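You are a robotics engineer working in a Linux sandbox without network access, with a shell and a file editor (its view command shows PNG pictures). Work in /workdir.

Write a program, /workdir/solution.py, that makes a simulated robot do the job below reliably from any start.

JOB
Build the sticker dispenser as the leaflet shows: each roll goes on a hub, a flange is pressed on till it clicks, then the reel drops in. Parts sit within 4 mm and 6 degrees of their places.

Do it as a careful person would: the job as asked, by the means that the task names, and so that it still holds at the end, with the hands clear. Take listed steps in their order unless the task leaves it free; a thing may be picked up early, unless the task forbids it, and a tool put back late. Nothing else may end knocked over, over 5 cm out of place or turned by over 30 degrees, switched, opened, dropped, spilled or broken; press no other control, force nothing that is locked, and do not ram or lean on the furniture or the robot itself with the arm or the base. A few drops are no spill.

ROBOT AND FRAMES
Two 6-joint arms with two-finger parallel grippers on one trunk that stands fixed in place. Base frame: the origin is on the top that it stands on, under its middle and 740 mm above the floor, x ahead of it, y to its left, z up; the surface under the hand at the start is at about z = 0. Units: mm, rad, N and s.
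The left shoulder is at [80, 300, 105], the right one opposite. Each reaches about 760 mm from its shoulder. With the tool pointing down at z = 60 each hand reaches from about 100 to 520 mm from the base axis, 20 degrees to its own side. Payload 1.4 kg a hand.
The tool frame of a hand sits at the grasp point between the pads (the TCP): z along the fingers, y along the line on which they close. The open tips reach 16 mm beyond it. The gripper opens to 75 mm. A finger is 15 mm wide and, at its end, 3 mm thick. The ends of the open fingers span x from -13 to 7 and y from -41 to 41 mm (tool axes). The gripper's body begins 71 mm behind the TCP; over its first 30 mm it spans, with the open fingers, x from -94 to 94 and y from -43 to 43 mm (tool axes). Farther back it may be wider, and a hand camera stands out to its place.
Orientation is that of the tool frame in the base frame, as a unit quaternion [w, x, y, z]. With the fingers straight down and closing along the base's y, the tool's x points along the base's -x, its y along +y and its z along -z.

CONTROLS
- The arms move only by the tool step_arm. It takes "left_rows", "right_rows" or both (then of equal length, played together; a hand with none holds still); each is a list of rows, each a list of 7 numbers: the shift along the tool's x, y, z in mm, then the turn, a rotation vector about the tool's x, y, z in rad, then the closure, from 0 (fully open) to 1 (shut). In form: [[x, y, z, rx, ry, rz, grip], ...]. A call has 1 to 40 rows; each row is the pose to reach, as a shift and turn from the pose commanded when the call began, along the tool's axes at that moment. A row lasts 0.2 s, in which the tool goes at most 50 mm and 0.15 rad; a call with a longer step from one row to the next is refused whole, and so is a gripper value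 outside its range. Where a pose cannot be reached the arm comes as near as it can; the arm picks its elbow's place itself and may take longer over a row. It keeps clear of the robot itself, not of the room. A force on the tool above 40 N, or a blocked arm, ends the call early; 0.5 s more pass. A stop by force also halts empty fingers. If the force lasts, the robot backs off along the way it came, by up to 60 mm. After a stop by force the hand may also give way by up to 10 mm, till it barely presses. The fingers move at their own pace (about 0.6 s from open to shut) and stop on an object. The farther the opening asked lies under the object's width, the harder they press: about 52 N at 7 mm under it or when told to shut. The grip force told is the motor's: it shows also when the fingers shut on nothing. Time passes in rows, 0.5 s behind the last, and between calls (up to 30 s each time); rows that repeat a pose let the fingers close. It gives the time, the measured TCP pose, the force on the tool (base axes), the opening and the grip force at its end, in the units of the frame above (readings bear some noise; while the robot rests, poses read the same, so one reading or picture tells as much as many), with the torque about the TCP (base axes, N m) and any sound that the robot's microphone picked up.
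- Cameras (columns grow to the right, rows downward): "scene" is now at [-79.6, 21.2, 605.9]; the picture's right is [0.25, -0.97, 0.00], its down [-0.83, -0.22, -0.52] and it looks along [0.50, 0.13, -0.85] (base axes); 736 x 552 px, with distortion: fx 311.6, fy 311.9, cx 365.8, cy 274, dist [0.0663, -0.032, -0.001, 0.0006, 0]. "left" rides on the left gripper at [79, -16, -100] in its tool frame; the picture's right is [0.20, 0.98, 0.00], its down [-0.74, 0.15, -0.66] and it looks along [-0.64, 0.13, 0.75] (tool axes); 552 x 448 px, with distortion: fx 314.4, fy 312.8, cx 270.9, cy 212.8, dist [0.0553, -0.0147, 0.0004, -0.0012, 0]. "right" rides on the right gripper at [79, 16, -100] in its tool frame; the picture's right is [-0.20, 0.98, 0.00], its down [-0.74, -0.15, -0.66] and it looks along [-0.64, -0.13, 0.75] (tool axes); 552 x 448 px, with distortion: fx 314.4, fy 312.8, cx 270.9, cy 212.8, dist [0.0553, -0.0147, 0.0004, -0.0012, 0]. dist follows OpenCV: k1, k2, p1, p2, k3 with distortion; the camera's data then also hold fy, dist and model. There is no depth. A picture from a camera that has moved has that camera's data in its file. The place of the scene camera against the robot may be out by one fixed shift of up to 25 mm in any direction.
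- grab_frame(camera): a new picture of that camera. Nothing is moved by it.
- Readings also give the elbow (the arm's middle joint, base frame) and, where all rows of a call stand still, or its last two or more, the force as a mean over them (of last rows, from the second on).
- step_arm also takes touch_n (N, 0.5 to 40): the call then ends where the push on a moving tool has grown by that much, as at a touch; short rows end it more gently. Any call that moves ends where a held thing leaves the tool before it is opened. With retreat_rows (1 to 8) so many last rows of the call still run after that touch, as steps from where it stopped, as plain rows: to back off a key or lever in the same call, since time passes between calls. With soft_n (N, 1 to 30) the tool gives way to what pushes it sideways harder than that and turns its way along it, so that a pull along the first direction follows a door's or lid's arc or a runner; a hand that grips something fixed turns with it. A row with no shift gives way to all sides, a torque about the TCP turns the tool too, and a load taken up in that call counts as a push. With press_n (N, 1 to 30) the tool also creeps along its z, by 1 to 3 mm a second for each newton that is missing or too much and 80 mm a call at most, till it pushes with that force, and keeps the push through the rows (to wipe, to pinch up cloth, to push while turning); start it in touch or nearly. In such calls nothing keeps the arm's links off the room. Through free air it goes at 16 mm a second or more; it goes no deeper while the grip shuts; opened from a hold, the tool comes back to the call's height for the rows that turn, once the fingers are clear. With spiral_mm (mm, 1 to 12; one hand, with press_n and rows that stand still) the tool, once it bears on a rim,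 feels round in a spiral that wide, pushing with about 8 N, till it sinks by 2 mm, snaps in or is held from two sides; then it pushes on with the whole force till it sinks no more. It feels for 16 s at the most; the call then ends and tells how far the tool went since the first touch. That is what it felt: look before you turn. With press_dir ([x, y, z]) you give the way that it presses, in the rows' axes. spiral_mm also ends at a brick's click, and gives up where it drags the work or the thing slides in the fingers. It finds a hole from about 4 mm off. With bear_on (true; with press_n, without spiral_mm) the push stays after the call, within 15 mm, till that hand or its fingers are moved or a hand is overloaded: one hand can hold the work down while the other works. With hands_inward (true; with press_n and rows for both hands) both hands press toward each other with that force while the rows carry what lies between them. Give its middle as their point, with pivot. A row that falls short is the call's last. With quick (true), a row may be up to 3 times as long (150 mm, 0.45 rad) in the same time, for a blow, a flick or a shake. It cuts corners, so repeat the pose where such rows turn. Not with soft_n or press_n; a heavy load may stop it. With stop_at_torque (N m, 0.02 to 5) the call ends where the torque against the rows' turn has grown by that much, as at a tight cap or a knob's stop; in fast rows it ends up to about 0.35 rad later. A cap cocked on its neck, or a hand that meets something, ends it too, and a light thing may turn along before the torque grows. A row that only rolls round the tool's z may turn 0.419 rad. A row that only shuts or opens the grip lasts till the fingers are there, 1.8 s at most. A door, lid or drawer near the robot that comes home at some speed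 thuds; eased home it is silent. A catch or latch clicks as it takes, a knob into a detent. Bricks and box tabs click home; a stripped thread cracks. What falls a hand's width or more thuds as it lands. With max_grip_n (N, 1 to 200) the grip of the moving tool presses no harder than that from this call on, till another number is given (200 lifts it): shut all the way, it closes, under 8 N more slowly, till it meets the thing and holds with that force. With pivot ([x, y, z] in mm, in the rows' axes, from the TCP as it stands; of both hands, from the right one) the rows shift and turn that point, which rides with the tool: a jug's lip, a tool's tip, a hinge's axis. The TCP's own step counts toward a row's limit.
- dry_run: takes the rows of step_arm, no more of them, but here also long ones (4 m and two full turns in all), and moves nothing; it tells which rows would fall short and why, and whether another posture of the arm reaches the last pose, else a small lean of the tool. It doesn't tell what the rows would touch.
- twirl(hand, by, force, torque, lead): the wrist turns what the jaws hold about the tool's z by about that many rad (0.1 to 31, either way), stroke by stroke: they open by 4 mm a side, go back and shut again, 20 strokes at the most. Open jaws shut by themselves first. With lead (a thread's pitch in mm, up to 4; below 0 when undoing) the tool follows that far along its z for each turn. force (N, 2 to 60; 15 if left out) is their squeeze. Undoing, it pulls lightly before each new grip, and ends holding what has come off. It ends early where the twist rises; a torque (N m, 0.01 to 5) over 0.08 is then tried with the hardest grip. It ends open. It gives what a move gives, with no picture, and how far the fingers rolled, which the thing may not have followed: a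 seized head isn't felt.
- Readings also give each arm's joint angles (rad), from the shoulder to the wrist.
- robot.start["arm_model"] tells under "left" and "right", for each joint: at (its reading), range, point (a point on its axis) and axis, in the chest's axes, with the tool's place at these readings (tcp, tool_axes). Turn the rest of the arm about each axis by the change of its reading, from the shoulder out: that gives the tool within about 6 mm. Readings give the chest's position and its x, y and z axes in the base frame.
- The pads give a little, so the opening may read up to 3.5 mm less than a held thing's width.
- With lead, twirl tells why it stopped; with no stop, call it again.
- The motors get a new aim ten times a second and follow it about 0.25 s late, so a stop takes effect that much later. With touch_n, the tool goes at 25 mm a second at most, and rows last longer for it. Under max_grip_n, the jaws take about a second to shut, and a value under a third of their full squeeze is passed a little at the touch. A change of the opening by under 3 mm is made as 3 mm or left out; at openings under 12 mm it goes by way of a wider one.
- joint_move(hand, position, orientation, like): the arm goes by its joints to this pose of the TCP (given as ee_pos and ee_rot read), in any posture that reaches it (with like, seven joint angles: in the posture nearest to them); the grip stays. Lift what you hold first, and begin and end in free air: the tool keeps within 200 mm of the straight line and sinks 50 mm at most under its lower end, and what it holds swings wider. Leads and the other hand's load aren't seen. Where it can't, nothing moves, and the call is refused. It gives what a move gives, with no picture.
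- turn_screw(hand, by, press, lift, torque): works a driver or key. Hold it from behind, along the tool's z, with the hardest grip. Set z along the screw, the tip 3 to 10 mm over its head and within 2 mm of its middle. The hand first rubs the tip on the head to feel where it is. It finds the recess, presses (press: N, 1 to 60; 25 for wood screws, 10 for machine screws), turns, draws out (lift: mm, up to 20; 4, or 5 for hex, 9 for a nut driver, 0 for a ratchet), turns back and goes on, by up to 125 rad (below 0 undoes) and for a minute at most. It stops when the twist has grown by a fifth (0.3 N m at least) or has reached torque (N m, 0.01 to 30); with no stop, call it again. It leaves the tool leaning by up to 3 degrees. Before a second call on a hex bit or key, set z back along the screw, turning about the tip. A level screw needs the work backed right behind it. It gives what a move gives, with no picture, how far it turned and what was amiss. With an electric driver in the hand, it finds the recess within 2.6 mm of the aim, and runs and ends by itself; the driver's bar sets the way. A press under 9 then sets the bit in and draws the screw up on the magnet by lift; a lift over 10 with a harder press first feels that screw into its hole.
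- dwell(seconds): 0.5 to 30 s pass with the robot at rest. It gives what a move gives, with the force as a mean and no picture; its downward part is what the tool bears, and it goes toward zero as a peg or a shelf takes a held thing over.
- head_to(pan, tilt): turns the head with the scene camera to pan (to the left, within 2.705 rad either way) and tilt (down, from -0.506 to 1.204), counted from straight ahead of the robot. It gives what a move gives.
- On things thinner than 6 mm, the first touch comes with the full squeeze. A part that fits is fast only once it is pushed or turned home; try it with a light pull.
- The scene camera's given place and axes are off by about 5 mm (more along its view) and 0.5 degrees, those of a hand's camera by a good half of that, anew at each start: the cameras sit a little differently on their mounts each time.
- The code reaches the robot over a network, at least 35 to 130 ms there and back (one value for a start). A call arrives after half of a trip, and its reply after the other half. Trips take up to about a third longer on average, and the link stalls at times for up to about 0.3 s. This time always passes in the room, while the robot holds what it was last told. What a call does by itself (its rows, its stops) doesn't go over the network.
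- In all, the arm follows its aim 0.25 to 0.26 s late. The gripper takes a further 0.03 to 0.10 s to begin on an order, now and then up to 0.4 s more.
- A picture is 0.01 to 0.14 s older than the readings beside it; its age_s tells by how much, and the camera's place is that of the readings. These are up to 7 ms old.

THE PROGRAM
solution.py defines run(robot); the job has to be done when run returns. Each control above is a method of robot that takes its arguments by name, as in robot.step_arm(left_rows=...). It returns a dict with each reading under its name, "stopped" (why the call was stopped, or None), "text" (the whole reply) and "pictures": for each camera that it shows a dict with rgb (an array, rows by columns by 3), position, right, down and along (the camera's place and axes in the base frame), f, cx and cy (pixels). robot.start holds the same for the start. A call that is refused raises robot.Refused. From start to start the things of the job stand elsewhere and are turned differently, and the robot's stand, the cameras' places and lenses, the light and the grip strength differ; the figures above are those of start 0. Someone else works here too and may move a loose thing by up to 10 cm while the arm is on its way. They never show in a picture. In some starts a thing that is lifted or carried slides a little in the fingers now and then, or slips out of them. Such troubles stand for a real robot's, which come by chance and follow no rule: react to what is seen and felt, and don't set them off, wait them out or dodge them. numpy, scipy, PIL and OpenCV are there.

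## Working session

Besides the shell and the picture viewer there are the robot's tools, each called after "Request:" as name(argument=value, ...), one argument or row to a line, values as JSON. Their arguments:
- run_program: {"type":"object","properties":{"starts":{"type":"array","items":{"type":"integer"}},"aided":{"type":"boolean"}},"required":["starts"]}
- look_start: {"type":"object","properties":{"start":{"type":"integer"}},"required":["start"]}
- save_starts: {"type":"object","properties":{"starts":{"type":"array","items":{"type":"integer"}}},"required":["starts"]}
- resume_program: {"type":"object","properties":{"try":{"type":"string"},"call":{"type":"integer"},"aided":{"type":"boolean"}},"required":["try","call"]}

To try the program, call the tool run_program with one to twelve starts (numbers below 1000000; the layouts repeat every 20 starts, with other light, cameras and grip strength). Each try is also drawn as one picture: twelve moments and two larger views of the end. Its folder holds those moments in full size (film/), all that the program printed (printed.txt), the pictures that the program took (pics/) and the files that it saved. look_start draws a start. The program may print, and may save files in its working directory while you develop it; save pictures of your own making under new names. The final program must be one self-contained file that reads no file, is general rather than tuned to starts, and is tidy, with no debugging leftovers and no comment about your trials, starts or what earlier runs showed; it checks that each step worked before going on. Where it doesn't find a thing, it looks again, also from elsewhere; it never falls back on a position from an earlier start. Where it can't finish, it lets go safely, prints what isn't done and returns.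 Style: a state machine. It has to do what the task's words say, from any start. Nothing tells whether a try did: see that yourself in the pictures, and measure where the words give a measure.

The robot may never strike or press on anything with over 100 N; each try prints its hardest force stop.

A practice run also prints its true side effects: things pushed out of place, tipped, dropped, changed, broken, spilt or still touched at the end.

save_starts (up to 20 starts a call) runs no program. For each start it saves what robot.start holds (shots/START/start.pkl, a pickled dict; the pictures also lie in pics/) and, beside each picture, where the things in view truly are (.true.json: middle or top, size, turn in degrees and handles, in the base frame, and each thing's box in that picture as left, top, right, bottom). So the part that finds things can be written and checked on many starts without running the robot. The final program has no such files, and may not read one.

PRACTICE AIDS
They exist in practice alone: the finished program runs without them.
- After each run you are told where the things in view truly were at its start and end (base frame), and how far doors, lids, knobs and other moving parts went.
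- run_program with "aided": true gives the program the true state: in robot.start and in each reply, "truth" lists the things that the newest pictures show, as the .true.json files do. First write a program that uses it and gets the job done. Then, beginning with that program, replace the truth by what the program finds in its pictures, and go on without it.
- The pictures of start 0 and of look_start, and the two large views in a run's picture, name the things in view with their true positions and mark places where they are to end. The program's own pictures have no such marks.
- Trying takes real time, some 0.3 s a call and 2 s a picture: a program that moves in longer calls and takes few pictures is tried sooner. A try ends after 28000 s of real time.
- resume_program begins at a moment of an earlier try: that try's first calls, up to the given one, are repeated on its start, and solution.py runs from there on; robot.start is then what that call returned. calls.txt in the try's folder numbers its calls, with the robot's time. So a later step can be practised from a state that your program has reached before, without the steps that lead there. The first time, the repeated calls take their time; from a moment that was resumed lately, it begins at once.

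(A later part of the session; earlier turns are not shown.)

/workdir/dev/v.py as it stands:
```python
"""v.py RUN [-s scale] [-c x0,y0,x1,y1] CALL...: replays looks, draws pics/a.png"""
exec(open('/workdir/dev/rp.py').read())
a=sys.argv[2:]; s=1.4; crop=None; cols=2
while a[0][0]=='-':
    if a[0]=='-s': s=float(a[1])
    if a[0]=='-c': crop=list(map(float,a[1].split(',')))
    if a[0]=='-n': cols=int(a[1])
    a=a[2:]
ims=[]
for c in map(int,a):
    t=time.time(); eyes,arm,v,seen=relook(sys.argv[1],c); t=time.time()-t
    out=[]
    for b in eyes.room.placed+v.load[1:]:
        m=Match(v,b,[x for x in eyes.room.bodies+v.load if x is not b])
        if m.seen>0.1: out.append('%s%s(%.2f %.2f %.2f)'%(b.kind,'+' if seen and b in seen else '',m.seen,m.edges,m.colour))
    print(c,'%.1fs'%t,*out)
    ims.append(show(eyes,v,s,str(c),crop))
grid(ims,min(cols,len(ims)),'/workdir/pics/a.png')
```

```bash
cd /workdir && cat src/00_head.py src/80_job.py
```

```text
"""Builds the sticker dispenser."""
from collections import Counter, defaultdict
from copy import copy
from functools import cached_property, lru_cache
from itertools import combinations, product

import cv2
import numpy as np
from scipy.linalg import block_diag
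from scipy.spatial import ConvexHull
from scipy.spatial.transform import Rotation

# ---------------------------------------------------------------- the job

class Job:
    """The state machine. Each state does one thing and returns the name of the next.

    survey -> decide -> plan -> take -> bring -> insert (-> press) -> release -> verify -> decide ... -> check -> finish.
    decide picks the leaflet's first step that is not done. A missing part leads to search, one that
    cannot be taken to nudge, and trouble in any state to recover.
    """

    PATIENCE = 120

    def __init__(self, robot):
        self.robot, self.room = robot, Room()
        self.arms = [Arm(robot, name) for name in SIDE]
        self.eyes = Eyes(robot, self.room, self.arms)
        self.hands = Hands(self.room, self.eyes, self.arms)
        self.planner = Planner(self.room, self.hands, self.arms)
        self.state, self.step, self.effort = 'survey', 'the base', Counter()
        self.parts, self.seats, self.current, self.workplace = [], [], None, (None, None)
        self.doubtful, self.checked = [], False

    def run(self):
        while self.state != 'done':
            checkpoint(self)  #D
            self.effort[self.step] += 1
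            overdue = self.effort[self.step] - self.PATIENCE
            if overdue > 0 and not any(arm.load for arm in self.arms):
                self.state = 'finish'
            elif overdue > 20:
                self.state = 'lower'
            try:
                self.state = getattr(self, self.state)()
            except (Trouble, self.robot.Refused) as trouble:
                print('Trouble with %s: %s.' % (self.step, trouble))
                note('TROUBLE', trouble)  #D
                self.effort[self.step] += 3
                self.state = 'done' if self.state == 'finish' and overdue > 0 or overdue > 40 else 'recover'
        print('Not done: %s and the steps after it.' % self.step if self.step else 'The dispenser is built.')

    @property
    def base(self):
        return next(iter(self.room.parts('base')), None)

    def fitted(self, kind):
        return [body for body in members(self.room.parts('base')) if body.kind == kind]

    # -------- looking

    def survey(self):
        """Raises and parks the arms, finds the parts and lets each hand learn its errors."""
        self.eyes.overview(self.robot.start['pictures']['scene'])
        for arm in self.arms:
            arm.drive([arm.q - SHOULDER * 0.33], 20)
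        for arm in self.arms:
            self.hands.park(arm)
        self.room.reconsider(self.eyes.overview())
        self.look_around(lambda: not self.room.board)
        if not self.room.board:
            return 'finish'
        for arm, block in zip(self.arms, block_seats(self.room.board)[::-1]):
            for point in (block.T[:3, 3], self.base.T[:3, 3] if self.base else self.room.board.centre):
                self.hands.look_at(point + 20 * EZ, [arm])
        return 'search' if self.room.missing else 'decide'

    def look_around(self, needed):
        """Turns the head both ways for as long as is needed, and back."""
        pan, tilt = self.robot.start['head pan, tilt']
        for aside in (0.55, -0.55, 0) if needed() else ():
            if needed() or not aside:
                self.robot.head_to(pan=pan + aside, tilt=tilt)
                self.eyes.overview()

    def search(self):
        """Looks for missing parts: with the head turned both ways, then with the hands all round.

        A hub that is nowhere to be seen with its roll on has lost it.
        """
        lacking = len(self.room.missing)
        for arm in self.arms:
            self.hands.park(arm)
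        self.look_around(lambda: self.room.missing)
        spots = [(body.centre, self.arms) for body in self.room.missing if body.cov is not None]
        spots += [(foot_of(arm.side) * [1, 1, 0] + turn(EZ * arm.side * heading * DEG) @ (reach, 0, 20), [arm])
                  for reach, headings in ((210, (80, 35)), (380, (60, 25, -10, -45)), (210, (-15, -70)))
                  for arm in self.arms for heading in headings]
        for point, arms in spots:
            if self.room.missing:
                self.hands.look_at(point, arms)
        if len(self.room.missing) >= lacking:
            self.effort[self.step] += self.PATIENCE // 4
        for hub in [body for body in self.room.missing if body.riders]:
            while hub.riders:
                self.room.shed(hub)
        return 'decide'

    # -------- deciding

    def adopt(self):
        """Counts the parts that a hand's camera has seen on their seats as fitted; a flange has to click instead."""
        for part in list(self.room.placed):
            for seat in seats_for(self.room, part):
                if part.inspected and part.kind != 'flange' and seat.holds(part):
                    self.room.attach(part, seat.holder)
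                    break

    def decide(self):
        """Sets the parts and the seats of the first step that is not done."""
        self.adopt()
        self.eyes.overview()
        base, room = self.base, self.room
        if not base:
            return self.aim_at('the base', [], [])
        if len(self.fitted('cheek')) < 2:
            free = [seat for seat in cheek_seats(base) if not any(seat.holds(cheek, 15, 30) for cheek in base.riders)]
            return self.aim_at('cheek %d' % (3 - len(free)), room.parts('cheek'), free)
        for colour in ('yellow', 'red'):
            if not self.fitted(colour):
                return self.decide_reel(colour)
        if not self.fitted('bar'):
            return self.aim_at('the bar', room.parts('bar'), [bar_seat(base), bar_seat(base).let_go_higher(8)])
        return 'check'

    def decide_reel(self, colour):
        room, blocks = self.room, block_seats(self.room.board)
        hub = next((hub for hub in room.parts('hub') if hub.riders and hub.riders[0].kind == colour), None)
        if hub and len(hub.riders) == 2:
            return self.aim_at('the %s reel' % colour, [hub], [reel_seat(self.base, colour)])
        if not hub:
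            if self.workplace[0] not in room.placed or self.workplace[0].riders:
                self.workplace = self.planner.workplace(self.base, colour)
            hub, blocks = self.workplace[0], [self.workplace[1]]
        if not hub or not any(block.holds(hub) for block in blocks):
            return self.aim_at('the hub for the %s roll' % colour, [hub] * bool(hub), blocks)
        if not hub.riders:
            return self.aim_at('the %s roll' % colour, room.parts(colour), [roll_seat(hub)])
        return self.aim_at('the flange on the %s roll' % colour, room.parts('flange'), [flange_seat(hub)])

    def aim_at(self, step, parts, seats):
        for arm in self.arms if step != self.step else ():
            arm.mishaps, arm.blind_spots = Counter(), []
        self.step, self.parts, self.seats = step, parts, seats
        return 'plan' if parts else 'search'

    def plan(self):
        """Finds the next leg. Its part and its seat are looked at closely before it is begun."""
        self.current = self.planner.next_leg(self.parts, self.seats)
        involved = [self.current.part] if self.current else list(self.parts)
        involved += [seat.holder for seat in self.seats if seat.holder is not self.room.board]
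        unsure = [body for body in involved if not body.inspected]
        if unsure:
            self.hands.inspect(unsure[0], self.arms if not self.current or unsure[0] is not self.current.part
                               or unsure[0] in self.hands.in_vain else [self.current.arm])
            return 'decide'
        if not self.current:
            return 'nudge'
        p = self.current  #D
        note('PLAN', self.step, '|', p.part.kind, p.part.centre, p.arm.name, 'lean', p.leg.grasp.lean, 'cost', p.cost, 'to', p.seat.T[:3, 3], p.seat.holder.kind)  #D
        return 'take'

    # -------- doing

    def nudge(self):
        """Slides a part that cannot be taken where it lies; if that is not possible either, doubts all parts."""
        self.effort[self.step] += self.PATIENCE // 8
        nudge = self.planner.nudge(self.parts)
        if nudge:
            note('NUDGE', nudge.arm.name, nudge.part.kind, nudge.part.centre, nudge.shift, nudge.cost)  #D
            self.hands.slide(nudge)
            return 'decide'
        self.workplace = (None, None)
        for body in self.room.placed:
            body.inspected = False
        raise Trouble('no way is found')

    def take(self):
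        plan = self.current
        rise = self.hands.source(plan.part).rise
        if not self.hands.approach(plan.leg, plan.part):
            plan.arm.blind_spots.append(carry(plan.leg.take.hover, plan.arm.mount[:3, 3]))
            return 'decide'
        self.hands.grip(plan.arm, plan.part)
        self.hands.lift(plan.arm, rise)
        return 'bring'

    def bring(self):
        """Carries the load to its seat or, if that cannot be done as things are now, to a rest."""
        plan, holder = self.current, self.current.seat.holder
        if not self.room.is_sure_of(holder):
            self.eyes.overview()
            if holder in self.room.placed:
                self.hands.inspect(holder, [plan.arm])
        stance = self.hands.stance(plan.arm, plan.seat)
        if not self.room.is_sure_of(holder) or stance.T is None:
            return 'set_aside'
        return 'insert' if self.hands.bring(plan.arm, plan.seat, stance) else 'bring'

    def set_aside(self):
        """Makes a free place the goal of the load: one on which it stays put or, failing that, any."""
        plan = self.current
        for attitude in (None, DOWN @ plan.part.T[:3, :3]):
            stances = [(self.hands.stance(plan.arm, rest).cost, rest) for rest in rests(self.room, plan.part, attitude)]
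            cost, rest = min(stances, key=lambda entry: entry[0], default=(np.inf, None))
            if cost < np.inf:
                plan.seat = rest
                return 'bring'
        return 'lower'

    def lower(self):
        """The last resort with a load: however it is held, it is set down over a free place or where it is."""
        arm = self.current.arm
        if self.current.troubles < 8:
            self.hands.move_over_free_place(arm)
        arm.lower_load()
        self.hands.let_go(arm)
        return 'decide'

    def insert(self):
        plan = self.current
        if not self.hands.insert(plan.arm, plan.seat):
            plan.arm.mishaps[plan.leg.grasp] += 2
            return 'set_aside'
        in_the_air = self.hands.height(plan.arm, plan.seat) > 1.5
        return 'press' if (plan.seat.depth or in_the_air) and not plan.seat.fall else 'release'

    def press(self):
        self.hands.press(self.current.arm, self.current.seat)
        return 'release'

    def release(self):
        """Lets go of the load. A flange that has clicked is from then on one with its hub."""
        plan, holder = self.current, self.current.seat.holder
        self.hands.let_go(plan.arm)
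        plan.part.move(plan.seat.nearest(plan.part, plan.part.T))
        if holder is not self.room.board:
            holder.cov = holder.cov + holder.leeway(0.7, 0.4)
        if plan.seat.catch and plan.arm.clicked:
            self.room.attach(plan.part, holder)
        self.eyes.look(plan.arm)
        if plan.seat.depth and not plan.seat.holds(plan.part):
            plan.part.inspected = False
        self.doubtful = [plan.part]
        return 'verify'

    def verify(self):
        """Looks at parts till it is clear whether they are on their seats. One that seems just off is looked at again."""
        for part in self.doubtful:
            for arms in ([self.current.arm] if self.current else self.arms, self.arms):
                if any(seat.holds(part, 15, 20) and not seat.holds(part) for seat in seats_for(self.room, part)):
                    part.inspected = False
                if part in self.room.placed and not part.inspected:
                    self.hands.inspect(part, arms)
            note('left', part.kind, part.inspected, part.snug, *[np.array(s.offset(part)) for s in seats_for(self.room, part)], truth(self.room, part))  #D
        return 'decide'

    def recover(self):
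        """Gets the hands clear after trouble, forgets a load that has gone, and looks afresh."""
        reply, plan = self.robot.dwell(seconds=3), self.current
        for arm in self.arms:
            arm.read(reply)
        if plan:
            plan.troubles += 1
            plan.arm.mishaps[plan.leg.grasp] += 0.7 + 0.5 * plan.arm.mishaps[plan.leg.grasp]
        if plan and plan.arm.load:
            arm = plan.arm
            if 'pop' in arm.heard and len(arm.load.riders) == 2:
                self.room.shed(arm.load)
            if arm.gap < 1.2:
                self.room.missing.append(arm.forget_load())
            elif plan.troubles > 5 or abs(arm.gap - arm.grasp.width) > 6:
                return 'lower'
            else:
                self.hands.back_off(arm)
                return 'bring' if plan.troubles < 3 else 'set_aside'
        for arm in self.arms:
            self.hands.get_clear(arm)
            self.hands.park(arm)
        self.eyes.overview()
        return 'search' if self.room.missing else 'decide'

    # -------- ending

    def check(self):
        """Doubts the reels and the bar once more, so that each has to be seen on its seat again."""
        if self.checked:
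            self.step = None
            return 'finish'
        self.checked, self.doubtful = True, [part for part in self.base.riders if part.kind != 'cheek']
        for part in self.doubtful:
            self.room.detach(part, self.base)
        return 'verify'

    def finish(self):
        """Takes the hands away."""
        for arm in self.arms:
            self.hands.get_clear(arm)
            self.hands.park(arm)
        return 'done'


def run(robot):
    Job(robot).run()
```

Request:
run_program(
  starts=[300007],
  aided=true,
)

```text
start 300007: the program ran to its end; ended at 1236 s after 672 calls; force stops 0; side effects: none; picture: runs/049_start300007/film.png
truly, at the start (base frame, mm): dispenser base middle [401.0, 104.0, 52.0], turned 85.0 degrees; side cheek middle [440.0, 330.0, 49.0], turned -180.0 degrees; reel hub middle [388.0, 336.0, 46.0], turned -101.0 degrees; yellow sticker roll middle [402.0, -200.0, 30.0], turned 17.0 degrees; side cheek middle [440.0, -70.0, 49.0], turned 180.0 degrees; reel hub middle [335.0, -55.0, 55.0], turned 90.0 degrees; red sticker roll middle [387.0, 445.0, 30.0], turned -6.0 degrees; peel bar middle [254.0, 130.0, 23.0], turned -90.0 degrees; reel flange middle [207.0, -151.0, 13.0], turned -22.0 degrees; yellow t-shirt middle [329.0, -428.0, 32.0], its own corners (two of the hem, then the upper outer ends) [[325.0, -349.0, 1.0], [333.0, -421.0, 1.0], [231.0, -477.0, 1.0], [406.0, -373.0, 1.0]], the middle of its top edge [307.0, -512.0, 5.0], 20% lying open; green work board middle [355.0, 130.0, 12.0], turned -90.0 degrees; sticker dispenser leaflet middle [628.0, 128.0, 133.0], turned -90.0 degrees; duster middle [282.0, 695.0, 20.0], its own corners [[341.0, 718.0, 1.0], [401.0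, 663.0, 24.0], [206.0, 648.0, 1.0], [282.0, 795.0, 1.0]], 23% lying open
truly, at the end (base frame, mm): dispenser base middle [401.0, 104.0, 52.0], turned 85.0 degrees; side cheek middle [409.0, 191.0, 55.0], turned 85.0 degrees; yellow sticker roll middle [378.0, 59.0, 73.0], turned 175.0 degrees; side cheek middle [393.0, 18.0, 55.0], turned 85.0 degrees; reel hub middle [378.0, 59.0, 74.0], turned 175.0 degrees; red sticker roll middle [131.0, 400.0, 28.0], turned -47.0 degrees; peel bar middle [254.0, 130.0, 23.0], turned -90.0 degrees; reel flange middle [152.0, 419.0, 28.0], turned 129.0 degrees; reel flange middle [376.0, 31.0, 74.0], turned -5.0 degrees; duster middle [282.0, 695.0, 20.0], its own corners [[341.0, 718.0, 1.0], [401.0, 663.0, 24.0], [206.0, 648.0, 1.0], [282.0, 795.0, 1.0]], 23% lying open; yellow t-shirt middle [329.0, -428.0, 32.0], its own corners (two of the hem, then the upper outer ends) [[325.0, -349.0, 1.0], [333.0, -421.0, 1.0], [231.0, -477.0, 1.0], [406.0, -373.0, 1.0]], the middle of its top edge [307.0, -512.0, 5.0], 20% lying open
Trouble with cheek 2: the load has slipped in the fingers.
Trouble with the yellow roll: the load has slipped in the fingers.
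Trouble with the hub for the red roll: the load has slipped in the fingers.
Trouble with the hub for the red roll: the load has slipped in the fingers.
Trouble with the red reel: the load has slipped in the fingers.
Not done: the hub for the red roll and the steps after it.
calls 672 t 1236.3 real 1326/1660
```

```bash
cd /workdir && cat dev/n.sh dev/r.sh; grep -nE "DROP|NUDGE|TROUBLE|Traceback" runs/049_start300007/notes.txt | cut -c1-200; tail -60 runs/049_start300007/notes.txt | cut -c1-220
```

```text
#!/bin/bash
# n.sh RUN: the main lines of the notes
grep -v "  look\|travel\|overview\|align\|take miss\|== \(decide\|plan\|take\|bring\|insert\|release\|press\)\|at grasp\|\] bring" $(ls -d /workdir/runs/$1* | head -1)/notes.txt | cut -c1-${2:-150}
#!/bin/bash
# r.sh RUN A B [width]: notes of calls A..B
awk -v a=$2 -v b=$3 '{n=substr($1,2)+0; if(n>=a&&n<=b) print}' $(ls -d /workdir/runs/$1* | head -1)/notes.txt | grep -v "travel\|== \(decide\|plan\|take\)" | cut -c1-${4:-150} | head -70
63:[61 112s] DROP cheek 2 cheek [424.6 250.2  72. ]
64:[63 114s] TROUBLE the load has slipped in the fingers
119:[109 189s] DROP the yellow roll yellow [ 390.1 -158.6   69.4]
120:[111 193s] TROUBLE the load has slipped in the fingers
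254:[227 367s] DROP the hub for the red roll hub [338.8 319.6  54.3]
255:[229 369s] TROUBLE the load has slipped in the fingers
284:[250 401s] DROP the hub for the red roll hub [298.6 402.4 103.1]
286:[252 403s] TROUBLE the load has slipped in the fingers
427:[365 572s] DROP the red reel hub [370.3 180.7 168. ]
429:[367 576s] TROUBLE the load has slipped in the fingers
[615 1097s]   look 234 l [-0.4 -0.  -0.6] [ 0.5 -0.   0. ] bB
[615 1097s] travel left 1
[616 1103s] travel right 1
[618 1106s]   look 235 r [0.  0.1 0.6] [ 0.4 -0.3 -0.1] 
[618 1106s] travel right 1
[620 1111s]   look 236 r [-1.  -0.6 -0.8] [-0.7 -0.  -0.1]  NEW hub
[620 1111s] == decide flange? red? (1240/1525)
[621 1111s]   overview 237 LOST hub
[621 1111s] workplaces []
[621 1111s] == search flange? red? hub? (1242/1531)
[621 1111s] travel right 1
[624 1123s]   overview 238
[626 1127s]   overview 239
[628 1130s]   overview 240
[628 1130s] travel left 1
[630 1136s]   look 241 l [-0.8  0.2  0.3] [ 0.2  0.2 -0.1] bB
[630 1136s] travel left 1
[632 1140s]   look 242 l [-0.3 -0.6  0.4] [ 0.2 -0.1 -0.1] b
[632 1140s] travel left 1
[634 1146s]   look 243 l [ 0.1  0.2 -0.2] [ 0.1 -0.1  0.2] b
[634 1146s] travel left 1
[636 1151s]   look 244 l [-0.2  0.2 -0. ] [0.1 0.  0.1] 
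[636 1151s] travel left 1
[638 1155s]   look 245 l [ 0.7 -0.4  1. ] [-0.2 -0.5  0. ] 
[638 1155s] travel left 1
[639 1159s] travel right 1
[641 1161s]   look 246 r [ 0. -0.  0.] [ 0.  0. -0.] 
[641 1161s] travel right 1
[643 1165s]   look 247 r [0. 0. 0.] [0. 0. 0.] 
[643 1165s] travel right 1
[644 1168s] travel left 1
[646 1170s]   look 248 l [-0. -0.  0.] [ 0. -0.  0.] 
[646 1170s] travel left 1
[648 1174s]   look 249 l [0.6 0.2 0.6] [-0.1 -0.5  0.1] 
[648 1174s] travel left 1
[650 1179s]   look 250 l [-0.2  0.2 -0.2] [ 0.2 -0.   0.1] b
[650 1179s] travel left 1
[652 1182s]   look 251 l [-0.1  0.4 -1.9] [ 0.5  0.  -0. ] b
[652 1182s] travel left 1
[653 1189s] travel right 1
[655 1191s]   look 252 r [ 0.  0. -0.] [0. 0. 0.] 
[655 1191s] travel right 1
[657 1195s]   look 253 r [ 0.  0. -0.] [ 0.  0. -0.] 
[657 1195s] travel right 1
[659 1199s]   look 254 r [-0.3  0.4  1.4] [ 0.4 -0.3  0.1] 
[659 1199s] travel right 1
[661 1202s]   look 255 r [ 0.  -0.3 -1.7] [-0.5  0.  -0.1] bB bar[-0.3 -4.9 -0.1]
[661 1202s] travel right 1
[662 1208s] travel left 1
[664 1211s]   look 256 l [ 0.2 -0.3  0.2] [ 0.1 -0.2 -0. ] bB bar[ 0.4 -0.6 -0.1]
[664 1211s] travel left 1
[666 1216s]   look 257 l [-0.6 -0.1 -1. ] [0.6 0.1 0. ] bB
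[666 1216s] travel left 1
[667 1221s] travel right 1
[669 1225s]   look 258 r [ 0.1 -0.2  0.6] [ 0.3 -0.3 -0.2] 
[669 1225s] travel right 1
[671 1230s]   look 259 r [-0.5 -0.8 -0.7] [-0.8 -0.1 -0.1] 
[671 1230s] == decide flange? red? hub? (1321/1656)
[671 1230s] travel right 1
[672 1236s] END real 1326/1660
```

View /workdir/runs/049_start300007/film.png

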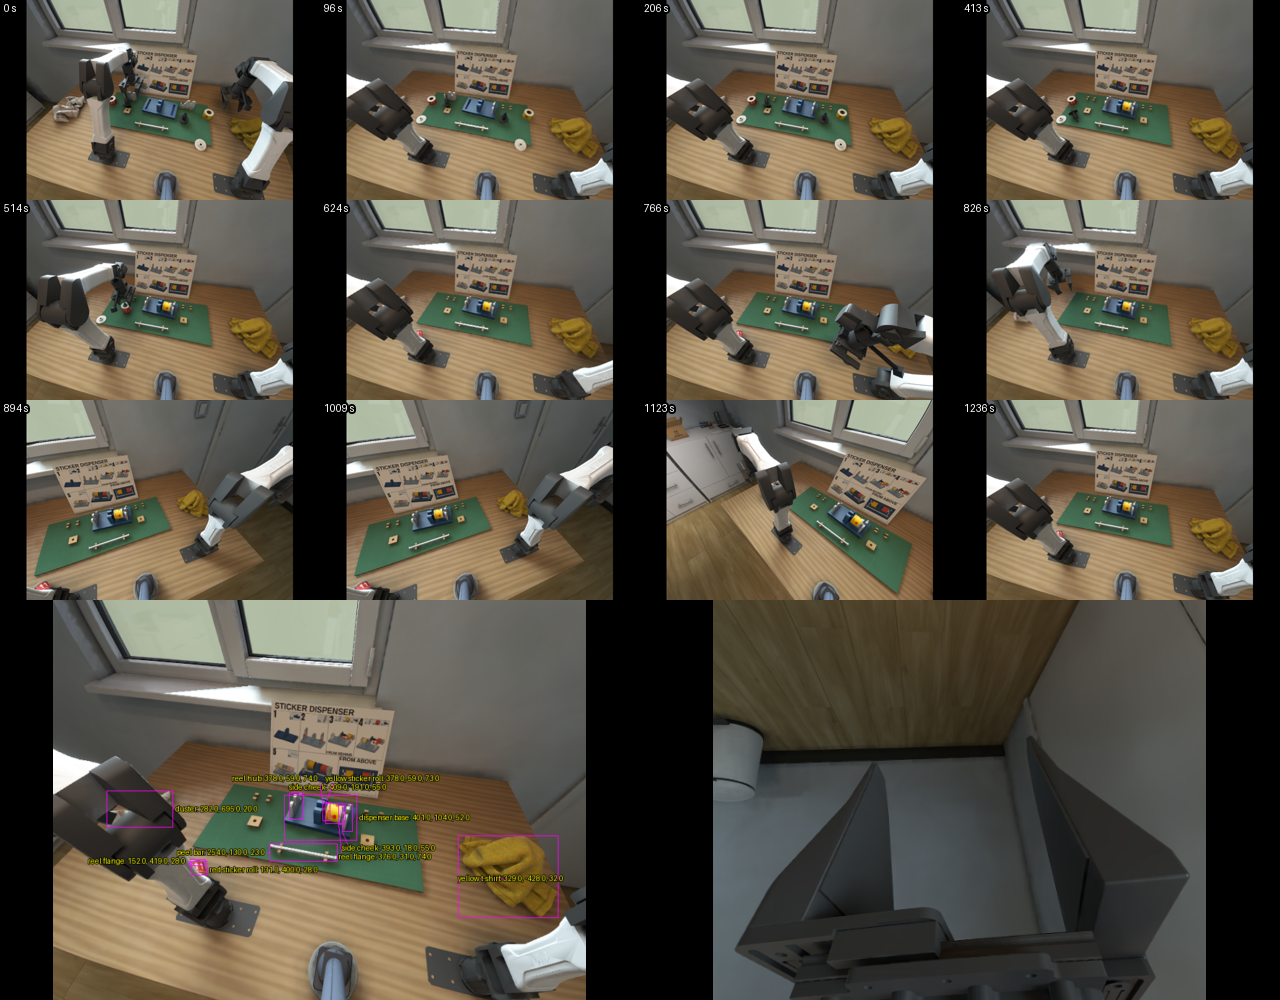

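```bash
cd /workdir && dev/r.sh 049 360 450 170; cat src/60_eyes.py
```

```text
[361 558s] at grasp [ 0.4 -0.5  0.7]
[362 560s] gap 52.6 54 25.2
[364 562s]   look 123 l [-0.1 -0.3 -0.2] [-0.1 -0.2 -0. ] hB hub[-1.6  0.6  1.9]
[364 562s] == bring (791/882)
[365 572s] DROP the red reel hub [370.3 180.7 168. ]
[366 573s] REPLY step_arm None heard: thud
[367 576s] TROUBLE the load has slipped in the fingers
[367 576s] == recover (821/913)
[371 585s]   overview 124
[371 585s] == search hub? (827/919)
[373 587s]   overview 125
[375 590s]   overview 126
[377 592s]   overview 127
[379 596s]   look 128 l [-0.5  0.1 -0.3] [0.4 0.2 0. ] b
[381 599s]   look 129 l [-0.6 -0.  -0.2] [0.  0.2 0. ] 
[383 602s]   look 130 l [-0.3  0.   0.6] [-0.2 -0.2  0.1] 
[386 605s]   look 131 r [ 0. -0.  0.] [ 0.  0. -0.] 
[388 608s]   look 132 r [-0. -0. -0.] [ 0.  0. -0.] 
[391 611s]   look 133 l [ 0.  0. -0.] [ 0. -0.  0.] 
[393 613s]   look 134 l [ 0.2 -0.9  0.9] [-0.2 -0.2 -0.2] 
[395 616s]   look 135 l [-0.2  0.1 -0.9] [0.2 0.1 0.3] b
[397 618s]   look 136 l [-0.1  0.5 -2.5] [ 0.8  0.  -0.1] b
[400 624s]   look 137 r [-0.  0.  0.] [0. 0. 0.] 
[402 626s]   look 138 r [-0.  0. -0.] [-0.  0.  0.] 
[404 628s]   look 139 r [0.8 0.1 2.4] [ 0.7 -0.6 -0.2] 
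[406 631s]   look 140 r [0.4 0.1 0.2] [ 0.1 -0.2 -0.4] bB
[409 639s]   look 141 l [ 0.5 -0.5  0.2] [ 0.2 -0.3  0.1] bB bar[ 0.6  5.4 -0. ]
[411 642s]   look 142 l [-0.5 -0.  -0.7] [ 0.7 -0.1  0.1] bB
[414 650s]   look 143 r [0.  0.5 1.4] [ 0.7 -0.5 -0.1] 
[416 653s]   look 144 r [-1.  -0.6 -0.4] [-0.4 -0.1 -0.3] 
[417 653s]   overview 145
[417 653s] workplaces []
[417 653s] == search hub? flange? red? (885/986)
[420 662s]   overview 146
[422 666s]   overview 147
[424 670s]   overview 148
[426 675s]   look 149 l [-0.7  0.1  0.2] [ 0.3  0.1 -0. ] b
[428 678s]   look 150 l [-0.8  0.2  0.2] [ 0.3  0.2 -0.1] b
[430 682s]   look 151 l [-0.  -0.5  0. ] [ 0.2 -0.  -0. ] b
[432 687s]   look 152 l [-0.3  0.8  0.2] [0.2 0.  0.2] 
[434 691s]   look 153 l [ 0.6 -0.4  0.9] [-0.1 -0.3 -0. ] 
[437 696s]   look 154 r [ 0.  0. -0.] [0. 0. 0.] 
[439 701s]   look 155 r [ 0. -0.  0.] [-0. -0. -0.] 
[442 706s]   look 156 l [0. 0. 0.] [ 0. -0. -0.] 
[444 709s]   look 157 l [-0.1 -0.5  0.9] [-0.2 -0.2 -0.1] 
[446 714s]   look 158 l [-0.1  0.1 -0.2] [ 0.2 -0.1  0.1] b
[448 718s]   look 159 l [ 0.3  0.1 -2.2] [ 0.7 -0.1 -0. ] b
# ---------------------------------------------------------------- keeping track of things

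def lock(view, bodies, others):
    """Sets a camera's pose by bodies whose places are known."""
    home, best = view.T, (0.0, view.T)
    for T in candidates(view, view, bodies, others):
        view.T = T
        outline, _ = refine(view, bodies, {view: home}, others, reach=(6, 3), noise=2.5)
        best = max(best, ((outline.support() - 0.25).sum(), view.T), key=lambda entry: entry[0])
    view.T = best[1]
    return best[0] > 0


def widened(body, mm, degrees):
    twin = body.twin()
    twin.cov, twin.snug = body.cov + body.leeway(mm, degrees), False
    return twin


class Eyes:
    """Keeps the model of the room and the arms' errors in step with the pictures."""

    def __init__(self, robot, room, arms):
        self.robot, self.room, self.arms = robot, room, arms
        self.scene_shift, self.scene_turn = np.zeros(3), np.eye(4)

    def overview(self, picture=None):
        """Takes in a picture of the scene camera, and returns it."""
        room, view = self.room, View(picture or self.robot.grab_frame(camera='scene')['pictures']['scene'])
        given, view.T = view.T, shifted(view.T @ self.scene_turn, self.scene_shift)
        hide_robot(view, [(arm.side, arm.q) for arm in self.arms])
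        if room.board:
            view.cov = spread(2, 0.25)
            lock(view, [room.board] + [body for body in room.placed if body.inspected], room.bodies)
        else:
            room.find_board(view)
        if room.board:
            self.scene_shift = view.centre - given[:3, 3]
            self.scene_turn = pose(R=given[:3, :3].T @ view.T[:3, :3])
            if not room.leaflet:
                room.find_leaflet(view)
            for body in list(room.placed):
                self.glance(view, body)
            room.take_stock(view)
            room.note_clutter(view)
        return view

    def glance(self, view, body):
        """Checks from afar that a part is still where it was."""
        others = [other for other in self.room.bodies if other is not body]
        now = Match(view, body, others)
        if now.seen > 0.5 and not (body.snug and now.good):
            match = fit(view, widened(body, 2, 2), others, [body.T], reach=(4, 3))
            if not match.good:
                self.relocate(view, body, match)
            elif np.linalg.norm(match.body.centre - body.centre) > 8:
                self.room.put(body, match)
                body.inspected = False

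    def relocate(self, view, body, poor):
        """Looks around for a part that a picture does not bear out."""
        match = self.room.search(view, body, body.centre)
        if match and match.score > poor.score:
            self.room.put(body, match)
            body.inspected = False
        elif poor.colour < 0.35 and poor.seen > 0.55 or poor.edges < 0.12 and poor.colour < 0.6 and poor.seen > 0.5:
            self.room.lose(body)

    def look(self, arm):
        """Takes in a picture of a hand's camera. Returns the parts that it bears out."""
        room, view = self.room, arm.picture()
        hide_robot(view, [(other.side, other.q) for other in self.arms if other is not arm])
        expected = view.T
        lock(view, [room.board] + [body for body in room.placed if body.inspected or body.kind == 'base'],
             room.bodies + view.load)
        seen = [arm.load] if arm.load and self.check_load(view, arm.load) else []
        seen += [body for body in list(room.placed) if self.check(view, body)]
        room.take_stock(view)
        for body in members(seen):
            body.cov = body.cov + body.leeway(0.15, 0.15)
            if body.kind == 'hub':
                room.centre_up(body)
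        free = {view: expected, **{body: body.T for body in members(seen)}}
        _, covs = refine(view, [room.board] + seen, free, room.bodies + view.load, reach=(3, 2))
        arm.learn(expected, view, covs.pop(view))
        for body, cov in covs.items():
            body.cov = cov
        return seen

    def check(self, view, body):
        """Brings a part's pose up to date. Says whether it can be used to set the camera."""
        room = self.room
        others = [other for other in room.bodies if other is not body] + view.load
        if not (view.relative(body)[2, 3] > 0 and view.inside(view.project(body.centre), -250)):
            return False
        now = Match(view, body, others)
        near = np.linalg.norm(body.centre - view.centre) < 400
        if now.seen < 0.3 or not near:
            return body.inspected and near and now.seen > 0.08 and now.edges > 0.3
        if body.inspected and now.good and (body.snug or now.edges > 0.55):
            return True
        match = self.refit(view, body, others, thorough=now.seen > 0.5 and body.kind != 'base')
        if body.inspected and now.good and match.score < now.score + 0.15 * abs(now.score):
            return True
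        if not (match.good or body.inspected and match.sharp):
            if now.seen > 0.5:
                self.relocate(view, body, match)
            return False
        if match.seen < 0.55 and (body.snug or not body.inspected):
            return False
        room.put(body, match)
        body.cov, body.inspected = match.cov + body.leeway(0.7, 0.3), True
        return True

    def refit(self, view, body, others, thorough):
        """The best match for a part about where it was; if thorough, also lying otherwise or in a holder."""
        matches = [fit(view, widened(body, 3, 3), others)]
        if body.kind == 'bar':
            matches = [self.room.laid_down(view, matches[0].body, others)]
        if thorough and not body.inspected:
            matches.append(self.room.recognise(view, body, others, body.centre))
        free = max(matches, key=lambda match: match.score)
        snug = thorough and self.room.in_holder(view, body, np.array([body.centre, free.body.centre]))
        return snug if snug and (body.kind == 'bar' or snug.score > free.score - 0.25 * abs(free.score)) else free

    def check_load(self, view, load):
        """Follows a part that may have slid in the fingers; of the bar too little is seen for that."""
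        if load.kind == 'bar':
            return False
        others = self.room.bodies + view.load[:1]
        now = Match(view, load, others)
        if now.good and now.edges > 0.55:
            load.cov = load.cov + load.leeway(0.3, 0.5)
            return True
        match = fit(view, widened(load, 5, 8), others)
        if match.score > now.score + 0.1 * abs(now.score):
            load.move(match.T)
            load.cov, now = match.cov + load.leeway(0.3, 0.5), match
        return now.good
```

```bash
cd /workdir && cat src/70_hands.py; cat dev/debug.py | head -80
```

```text
# ---------------------------------------------------------------- taking and leaving parts

GENTLE, FIRM = 25, 200
PADS = 7 * EZ
# Where a part is aimed, in turn: mm along and across the camera's line of sight from its seat's middle.
AIMS = [(-0.4, 0), (-1.7, 0), (0.9, 0), (-0.4, 1.3), (-0.4, -1.3), (-3, 0), (2.2, 0)]


class Hands:
    """The moves by which an arm takes a part and leaves it elsewhere."""

    def __init__(self, room, eyes, arms):
        self.room, self.eyes, self.arms = room, eyes, arms
        self.in_vain = defaultdict(list)

    def obstacles(self, *without):
        return [body for body in members(self.room.bodies) if body not in members(without)]

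    def source(self, part, T=None):
        """The station at which a part is taken; it is lifted till it is free of what is around it."""
        twin, others = part.twin(T), self.obstacles(part)
        points = surface([twin])
        free = (rise for rise in (24, 32, 44, 60, 76) if distance(others, points + EZ * rise, 10).min() > 7)
        return Station(self.room, part, twin.T, next(free, 32), others, taking=True)

    def target(self, part, seat):
        """The station at which a part is left on a seat."""
        T, rise = shifted(seat.T, EZ * seat.fall), seat.depth + 12 - seat.fall
        way = np.vstack([surface([part.twin(T)]) + EZ * up for up in np.linspace(0, rise, 4)])
        blocked = distance(self.obstacles(part, seat.holder, self.room.board), way, 3).min() < 1
        return Station(self.room, part, T, rise, self.obstacles(part), taking=False, blocked=blocked)

    def moved(self, arm, stopped):
        """Raises Trouble if the last move lost the load or was stopped."""
        if arm.load and arm.gap < arm.width - 4:
            raise Trouble('the load has slipped in the fingers')
        if stopped:
            raise Trouble('the %s arm was stopped: %s' % (arm.name, stopped))

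    def way(self, arm, start, goal):
        """Joint angles that lead from start to goal, if need be by way of the parking place; or None."""
        corners = route(self.room, arm, start, goal, self.obstacles() + self.room.posts)
        if corners is None and start is not PARKED and goal is not PARKED:
            halves = self.way(arm, start, PARKED), self.way(arm, PARKED, goal)
            corners = None if None in halves else halves[0] + halves[1]
        return corners

    def travel(self, arm, q):
        """Moves an arm through free air, with the other one out of the way."""
        for other in self.arms:
            if other is not arm and q is not PARKED:
                self.park(other)
        corners = self.way(arm, arm.q, q)
        if corners is None:
            raise Trouble('there is no free way for the %s arm' % arm.name)
        note('travel', arm.name, len(corners))  #D
        self.moved(arm, corners and arm.drive(corners, 28 if arm.load else 40))
        if not arm.anchored:
            arm.anchor()
        if np.linalg.norm(arm.miss(arm.pose_at(q), PADS)[:3]) > 30:
            raise Trouble('the %s arm is held back' % arm.name)

    def park(self, arm):
        if abs(arm.q - PARKED).max() > 0.1:
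            self.travel(arm, PARKED)

    def get_clear(self, arm):
        """Opens an empty hand that is among the parts and draws it back."""
        if arm.T[2, 3] < 130:
            arm.set_gap(min(max(arm.gap + 9, (1 - arm.closure) * OPEN), OPEN), max_grip_n=FIRM)
            arm.glide(arm.T @ pose((0, 0, -25)), 6)

    def back_off(self, arm):
        """Raises a laden hand that is among the parts, and looks how the load sits in it."""
        arm.width = arm.gap
        if arm.load.twin(arm.T @ arm.load.T).lowest() < 110:
            arm.glide(shifted(arm.T, EZ * 25), 5)
        self.eyes.look(arm)

    def look_at(self, marks, arms, own=(), used=()):
        """Looks at some points from above with the hand that sees them best. Returns the camera's place."""
        views = [(*viewpoint(self.room, arm, np.atleast_2d(marks), own, used), arm) for arm in arms]
        q, _, arm = min(views, key=lambda entry: entry[1])
        if q is not None:
            arm.closure = arm.closure if arm.load else 0.0
            self.travel(arm, q)
            self.eyes.look(arm)
        return (arm.T @ arm.mount)[:3, 3]

    def inspect(self, part, arms):
        """Looks at a part, from elsewhere than the times when that did not settle where it is.

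        A part that no look bears out counts as missing.
        """
        marks = carry(part.T, part.shape.points[::len(part.shape.points) // 25])
        used = self.in_vain[part] + [(arm.T @ arm.mount)[:3, 3] for arm in arms]
        self.in_vain[part].append(self.look_at(marks, arms, [part], used))
        if part.inspected or len(self.in_vain[part]) > 3:
            del self.in_vain[part]
            if not part.inspected and part in self.room.placed:
                self.room.mirages.append(part.twin())
                self.room.lose(part)

    # -------- taking

    def approach(self, leg, part):
        """Brings the open fingers round a part. Returns False if it is not as the leg was planned for."""
        arm, planned = leg.arm, part.T
        relative = inverse(planned) @ leg.take.T
        arm.closure = 1 - leg.take.opening / OPEN
        self.travel(arm, arm.joints(leg.take.hover))
        for back in (Stance.BACK, 22, 22):
            seen = part in self.eyes.look(arm)
            change = twist_to(planned, part.T, part.centre)
            if not seen or np.linalg.norm(change[:3]) > 5 or np.linalg.norm(change[3:]) > 8 * DEG:
                part.inspected = seen
                return False
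            goal = part.T @ relative
            miss = arm.miss(goal @ pose((0, 0, -back)), EZ * TIP)
            note('take miss', back, miss[:3], miss[3:] / DEG)  #D
            if np.linalg.norm(miss[:3] @ goal[:3, :2]) < 2.5:
                break
            self.moved(arm, arm.glide(goal @ pose((0, 0, -22))))
        self.moved(arm, arm.glide(goal @ pose((0, 0, -5)), 7) or arm.glide(goal, 2))
        arm.settle(goal, PADS, within=1.3, tries=3)
        note('at grasp', arm.miss(goal, PADS)[:3])  #D
        arm.grasp = leg.grasp.as_held(inverse(relative))
        return True

    def grip(self, arm, part):
        """Shuts the fingers and hands the part over from the room's model to the arm."""
        arm.set_gap(0, max_grip_n=GENTLE if arm.grasp.width > 50 else FIRM)
        note('gap', arm.gap, arm.grasp.width, arm.reply[arm.name + '_grip_force'])  #D
        if not -5 < arm.gap - arm.grasp.width < 3:
            part.inspected = False
            if arm.gap < 1.2:
                self.room.lose(part)
            raise Trouble('the part was not gripped')
        slide = twist_to(arm.grasp.T, inverse(arm.T) @ part.T, PADS) * [1, 0, 1, 0, 1, 0]
        part.move(nudged(arm.grasp.T, slide, PADS))
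        for body in part.group:
            body.held, body.level, body.snug, body.cov = True, False, False, spread(0.6, 0.7)
        part.cov = spread((1.2, 0.4, 1.2), (0.8, 3, 0.8))
        self.room.placed.remove(part)
        arm.load, arm.width, arm.heard = part, arm.gap, set()

    def lift(self, arm, rise):
        self.moved(arm, arm.glide(shifted(arm.T, EZ * rise), 6))
        return self.eyes.look(arm)

    def slide(self, nudge):
        """Pushes a part along with the shut fingers, unless it is no longer where the push was planned for."""
        arm, part, planned, way = nudge.arm, nudge.part, nudge.part.centre, unit(nudge.shift)
        arm.set_gap(0, max_grip_n=GENTLE)
        self.travel(arm, arm.joints(shifted(nudge.start, EZ * Nudge.RISE)))
        self.eyes.look(arm)
        if self.room.is_sure_of(part) and np.linalg.norm(part.centre - planned) < 4:
            part.inspected = False
            self.moved(arm, arm.glide(shifted(nudge.start, EZ * 5), 6) or arm.glide(nudge.start, 2))
            arm.glide(shifted(nudge.start, nudge.shift + way * Nudge.RUN_UP), 5, touch_n=20)
            gone = max((arm.T - nudge.start)[:3, 3] @ way - Nudge.RUN_UP, 0)
            part.move(self.room.resting(part, part.T[:3, :3], part.centre + way * gone).T)
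            part.level, part.cov = False, spread(5, 5)
            self.moved(arm, arm.glide(shifted(arm.T, EZ * Nudge.RISE - way * 4), 6))
        self.park(arm)

    # -------- leaving

    def goal(self, arm, seat, up):
        """The tool's pose at which the load is so far above its seat."""
        T = seat.nearest(arm.load, arm.T @ arm.load.T)
        return shifted(T, seat.holder.axis * up) @ inverse(arm.load.T)

    def height(self, arm, seat):
        """How far the load's tip is above its seat."""
        return -arm.miss(self.goal(arm, seat, 0), carry(arm.load.T, seat.tip))[:3] @ seat.holder.axis

    def stance(self, arm, seat):
        """The stance in which the load, as it is held now, is left on a seat."""
        return self.target(arm.load, seat).stance(arm, arm.grasp.as_held(arm.load.T))

    def bring(self, arm, seat, stance):
        """Carries the load to above its seat. Returns False if things there are not as planned for."""
        over = arm.joints(shifted(stance.T, EZ * (seat.depth + 12 - seat.fall)))
        self.travel(arm, over - SHOULDER * 0.08)
        self.eyes.look(arm)
        if not self.room.is_sure_of(seat.holder):
            return False
        T = seat.nearest(arm.load, stance.T @ arm.load.T)
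        change = twist_to(stance.T, shifted(T, EZ * seat.fall) @ inverse(arm.load.T), stance.T[:3, 3])
        note('bring', change[:3], change[3:] / DEG)  #D
        if np.linalg.norm(change[:3]) > 6 or np.linalg.norm(change[3:]) > 8 * DEG:
            return False
        self.moved(arm, arm.glide(shifted(T, EZ * (seat.depth + 7)) @ inverse(arm.load.T), 10))
        self.eyes.look(arm)
        return True

    def align(self, arm, seat, aside):
        """Holds the load just above the mouth of its seat, correcting by pictures till it is in line."""
        for _ in range(4):
            tip, goal = carry(arm.load.T, seat.tip), shifted(self.goal(arm, seat, seat.depth + 3), aside)
            arm.settle(goal, tip, within=seat.play + 0.6, tries=3)
            before = arm.miss(goal, tip)  #D
            self.moved(arm, None)
            self.eyes.look(arm)
            if not self.room.is_sure_of(seat.holder):
                raise Trouble('the %s is no longer where it was' % seat.holder.kind)
            miss = arm.miss(shifted(self.goal(arm, seat, seat.depth + 3), aside), tip)
            note('align', before[:3], '->', miss[:3], miss[3:] / DEG)  #D
            if np.linalg.norm(miss * [1, 1, 0.3, 20, 20, 20]) < seat.play + 0.8:
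                break

    def insert(self, arm, seat):
        """Lowers the load into its seat. Returns whether it went in.

        Where it catches on the mouth, it is lifted and aimed anew: against the drift of the last
        descent or, if that ended where it was meant to, at the next spot around the seat's middle.
        """
        sight = unit((arm.T @ arm.mount)[:3, 2] * [1, 1, 0])
        spots = [along * sight + across * np.cross(EZ, sight) for along, across in AIMS]
        inside, drift = max(seat.depth - 6, seat.fall), np.zeros(3)
        for _ in range(13):
            self.align(arm, seat, spots[0] - drift)
            self.moved(arm, arm.glide(shifted(self.goal(arm, seat, inside), spots[0] - drift), 1.5))
            self.eyes.look(arm)
            off = -arm.miss(shifted(self.goal(arm, seat, 0), spots[0]), carry(arm.load.T, seat.tip))[:3] * [1, 1, 0]
            note('entered', _, self.height(arm, seat), 'of', seat.depth, arm.force, 'spot', spots[0], 'off', off)  #D
            if self.height(arm, seat) < inside + 3 or not seat.depth:
                break
            self.moved(arm, arm.glide(self.goal(arm, seat, seat.depth + 4), 5))
            drift = np.clip(drift + 0.5 * off, -2, 2)
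            if np.linalg.norm(off) < 0.9:
                spots.append(spots.pop(0))
        else:
            return False
        if inside > seat.fall:
            self.moved(arm, arm.glide(self.goal(arm, seat, seat.fall - 0.5), 4))
            note('seated', self.height(arm, seat), arm.force)  #D
        return True

    def move_over_free_place(self, arm):
        """Takes a load that may hang anyhow to above the nearest free place that is in reach."""
        arm.width, here = arm.gap, arm.T[:3, 3]
        for spot in sorted(free_spots(self.room, arm.load), key=lambda spot: np.linalg.norm(spot - here)):
            above, below = (arm.joints(pose((*spot[:2], z), arm.T[:3, :3])) for z in (max(here[2], 150), 70))
            if awkwardness(above) + awkwardness(below) < np.inf:
                self.moved(arm, arm.glide(shifted(arm.T, EZ * max(150 - here[2], 0)), 6))
                return self.travel(arm, above)

    def press(self, arm, seat):
        """Pushes the load home, harder and harder, till it clicks or, in a seat with no catch, is down."""
        point = carry(arm.load.T, seat.tip)
        for force in (9, 16, 21, 25, 28, 31, 34, 37, 40) if seat.catch else (7, 13) if seat.depth else (3,):
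            goal = self.goal(arm, seat, self.height(arm, seat))
            arm.lean_against(goal, 0.5)
            stopped = arm.push(goal, point, -force * seat.holder.axis)
            miss = arm.miss(goal, point)  #D
            note('press', force, stopped, self.height(arm, seat), arm.force, miss[:3], miss[3:] / DEG)  #D
            if stopped or (arm.clicked if seat.catch else self.height(arm, seat) < 0.5):
                break
        arm.sag = np.zeros(6)
        arm.glide(self.goal(arm, seat, 0 if seat.catch else -1), 5)

    def let_go(self, arm):
        """Opens the fingers and draws them back. The load goes back into the room's model."""
        self.room.placed.append(arm.forget_load())
        arm.set_gap(min(arm.grasp.width + 9, OPEN), max_grip_n=FIRM)
        self.moved(arm, arm.glide(arm.T @ pose((0, 0, -Stance.BACK)), 7))

# ================================================================ development only
import pickle, time, sys, types, os, traceback
np.set_printoptions(precision=1, suppress=True, linewidth=200)
DBG = {'log': None, 'calls': 0, 'pics': 0, 't': 0.0, 'truth': {}, 'looks': 0, 'robot': None, 't0': time.time(), 'real': 0.0}


DEFAULTS = {'heard': set()}


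def note(*a):
    if DBG['log'] is None:
        DBG['log'] = open('notes.txt', 'w')
    print('[%d %.0fs]' % (DBG['calls'], DBG['t']), *[round(float(x), 2) if isinstance(x, (float, np.floating)) else
          tuple(round(float(y), 1) if isinstance(y, float) else y for y in x) if isinstance(x, tuple) else x for x in a], file=DBG['log'], flush=True)


class Spy:
    def __init__(self, robot):
        self.robot, self.start, self.Refused = robot, robot.start, robot.Refused
        self.replies = open('replies.pkl', 'wb')

    def __getattr__(self, name):
        def call(**kw):
            t = time.time()
            DBG['calls'] += 1
            try:
                r = getattr(self.robot, name)(**kw)
            except self.Refused as e:
                note('REFUSED', name, e)
                raise
            DBG['real'] += time.time() - t
            DBG['t'] = r.get('t', DBG['t'])
            if r.get('truth'):
                DBG['truth'] = r['truth']
            if DBG['calls'] > 1100 + DBG.get('c0', 0):
                raise SystemError('too many calls')
            DBG['pics'] += name == 'grab_frame'
            pickle.dump((name, kw, {k: v for k, v in r.items() if k != 'pictures'}), self.replies)
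            odd = [l for l in r.get('text', '').splitlines() if not l.startswith(('t:', 'left_', 'right_', 'chest', 'head pan', 'left joints', 'right joints', 'stops so far'))]
            if name != 'grab_frame' and (r.get('stopped') or odd):
                note('REPLY', name, r.get('stopped'), ' / '.join(odd)[:200])
            return r
        return call


class Saver(pickle.Pickler):
    def persistent_id(self, o):
        if isinstance(o, Spy):
            return ('robot',)
        if isinstance(o, type) and globals().get(o.__name__) is o and o.__name__ not in ('Rotation', 'ConvexHull'):
            return ('class', o.__name__)
        if isinstance(o, Shape):
            for k, s in SHAPES.items():
                if s is o:
                    return ('shape', k)
        return None


class Loader(pickle.Unpickler):
    def persistent_load(self, p):
        return DBG['robot'] if p[0] == 'robot' else globals()[p[1]] if p[0] == 'class' else SHAPES[p[1]]


NAMES = {'cheek': 'side cheek', 'hub': 'reel hub', 'yellow': 'yellow sticker roll', 'red': 'red sticker roll', 'flange': 'reel flange', 'bar': 'peel bar'}


def truth(room, part):
    """The part's true centre less the model's, both against the base, in the base's axes."""
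    try:
        base = room.parts('base')[0]
        tb = next(t for t in DBG['truth'] if t['name'] == 'dispenser base')
        mine = carry(inverse(base.T), part.centre) - base.shape.middle
        R = turn(EZ * tb['yaw'] * DEG)
        all_ = [(np.array(t['centre']) - tb['centre']) @ R for t in DBG['truth'] if t['name'] == NAMES[part.kind]]
        best = min(all_, key=lambda p: np.linalg.norm(p - mine))
        return 'true %s err %s' % (best + base.shape.middle, best - mine)
    except Exception:
        return ''
```

```bash
cd /workdir && python3 dev/v.py 049 -s 0.7 -n 3 372 374 381 383 391 393 && cat src/40_room.py
```

```text
Traceback (most recent call last):
  File "/workdir/dev/v.py", line 11, in <module>
    t=time.time(); eyes,arm,v,seen=relook(sys.argv[1],c); t=time.time()-t
                                   ~~~~~~^^^^^^^^^^^^^^^
  File "<string>", line 29, in relook
  File "<string>", line 17, in load
FileNotFoundError: [Errno 2] No such file or directory: '/workdir/runs/049_start300007/state/over0372.pkl'
```

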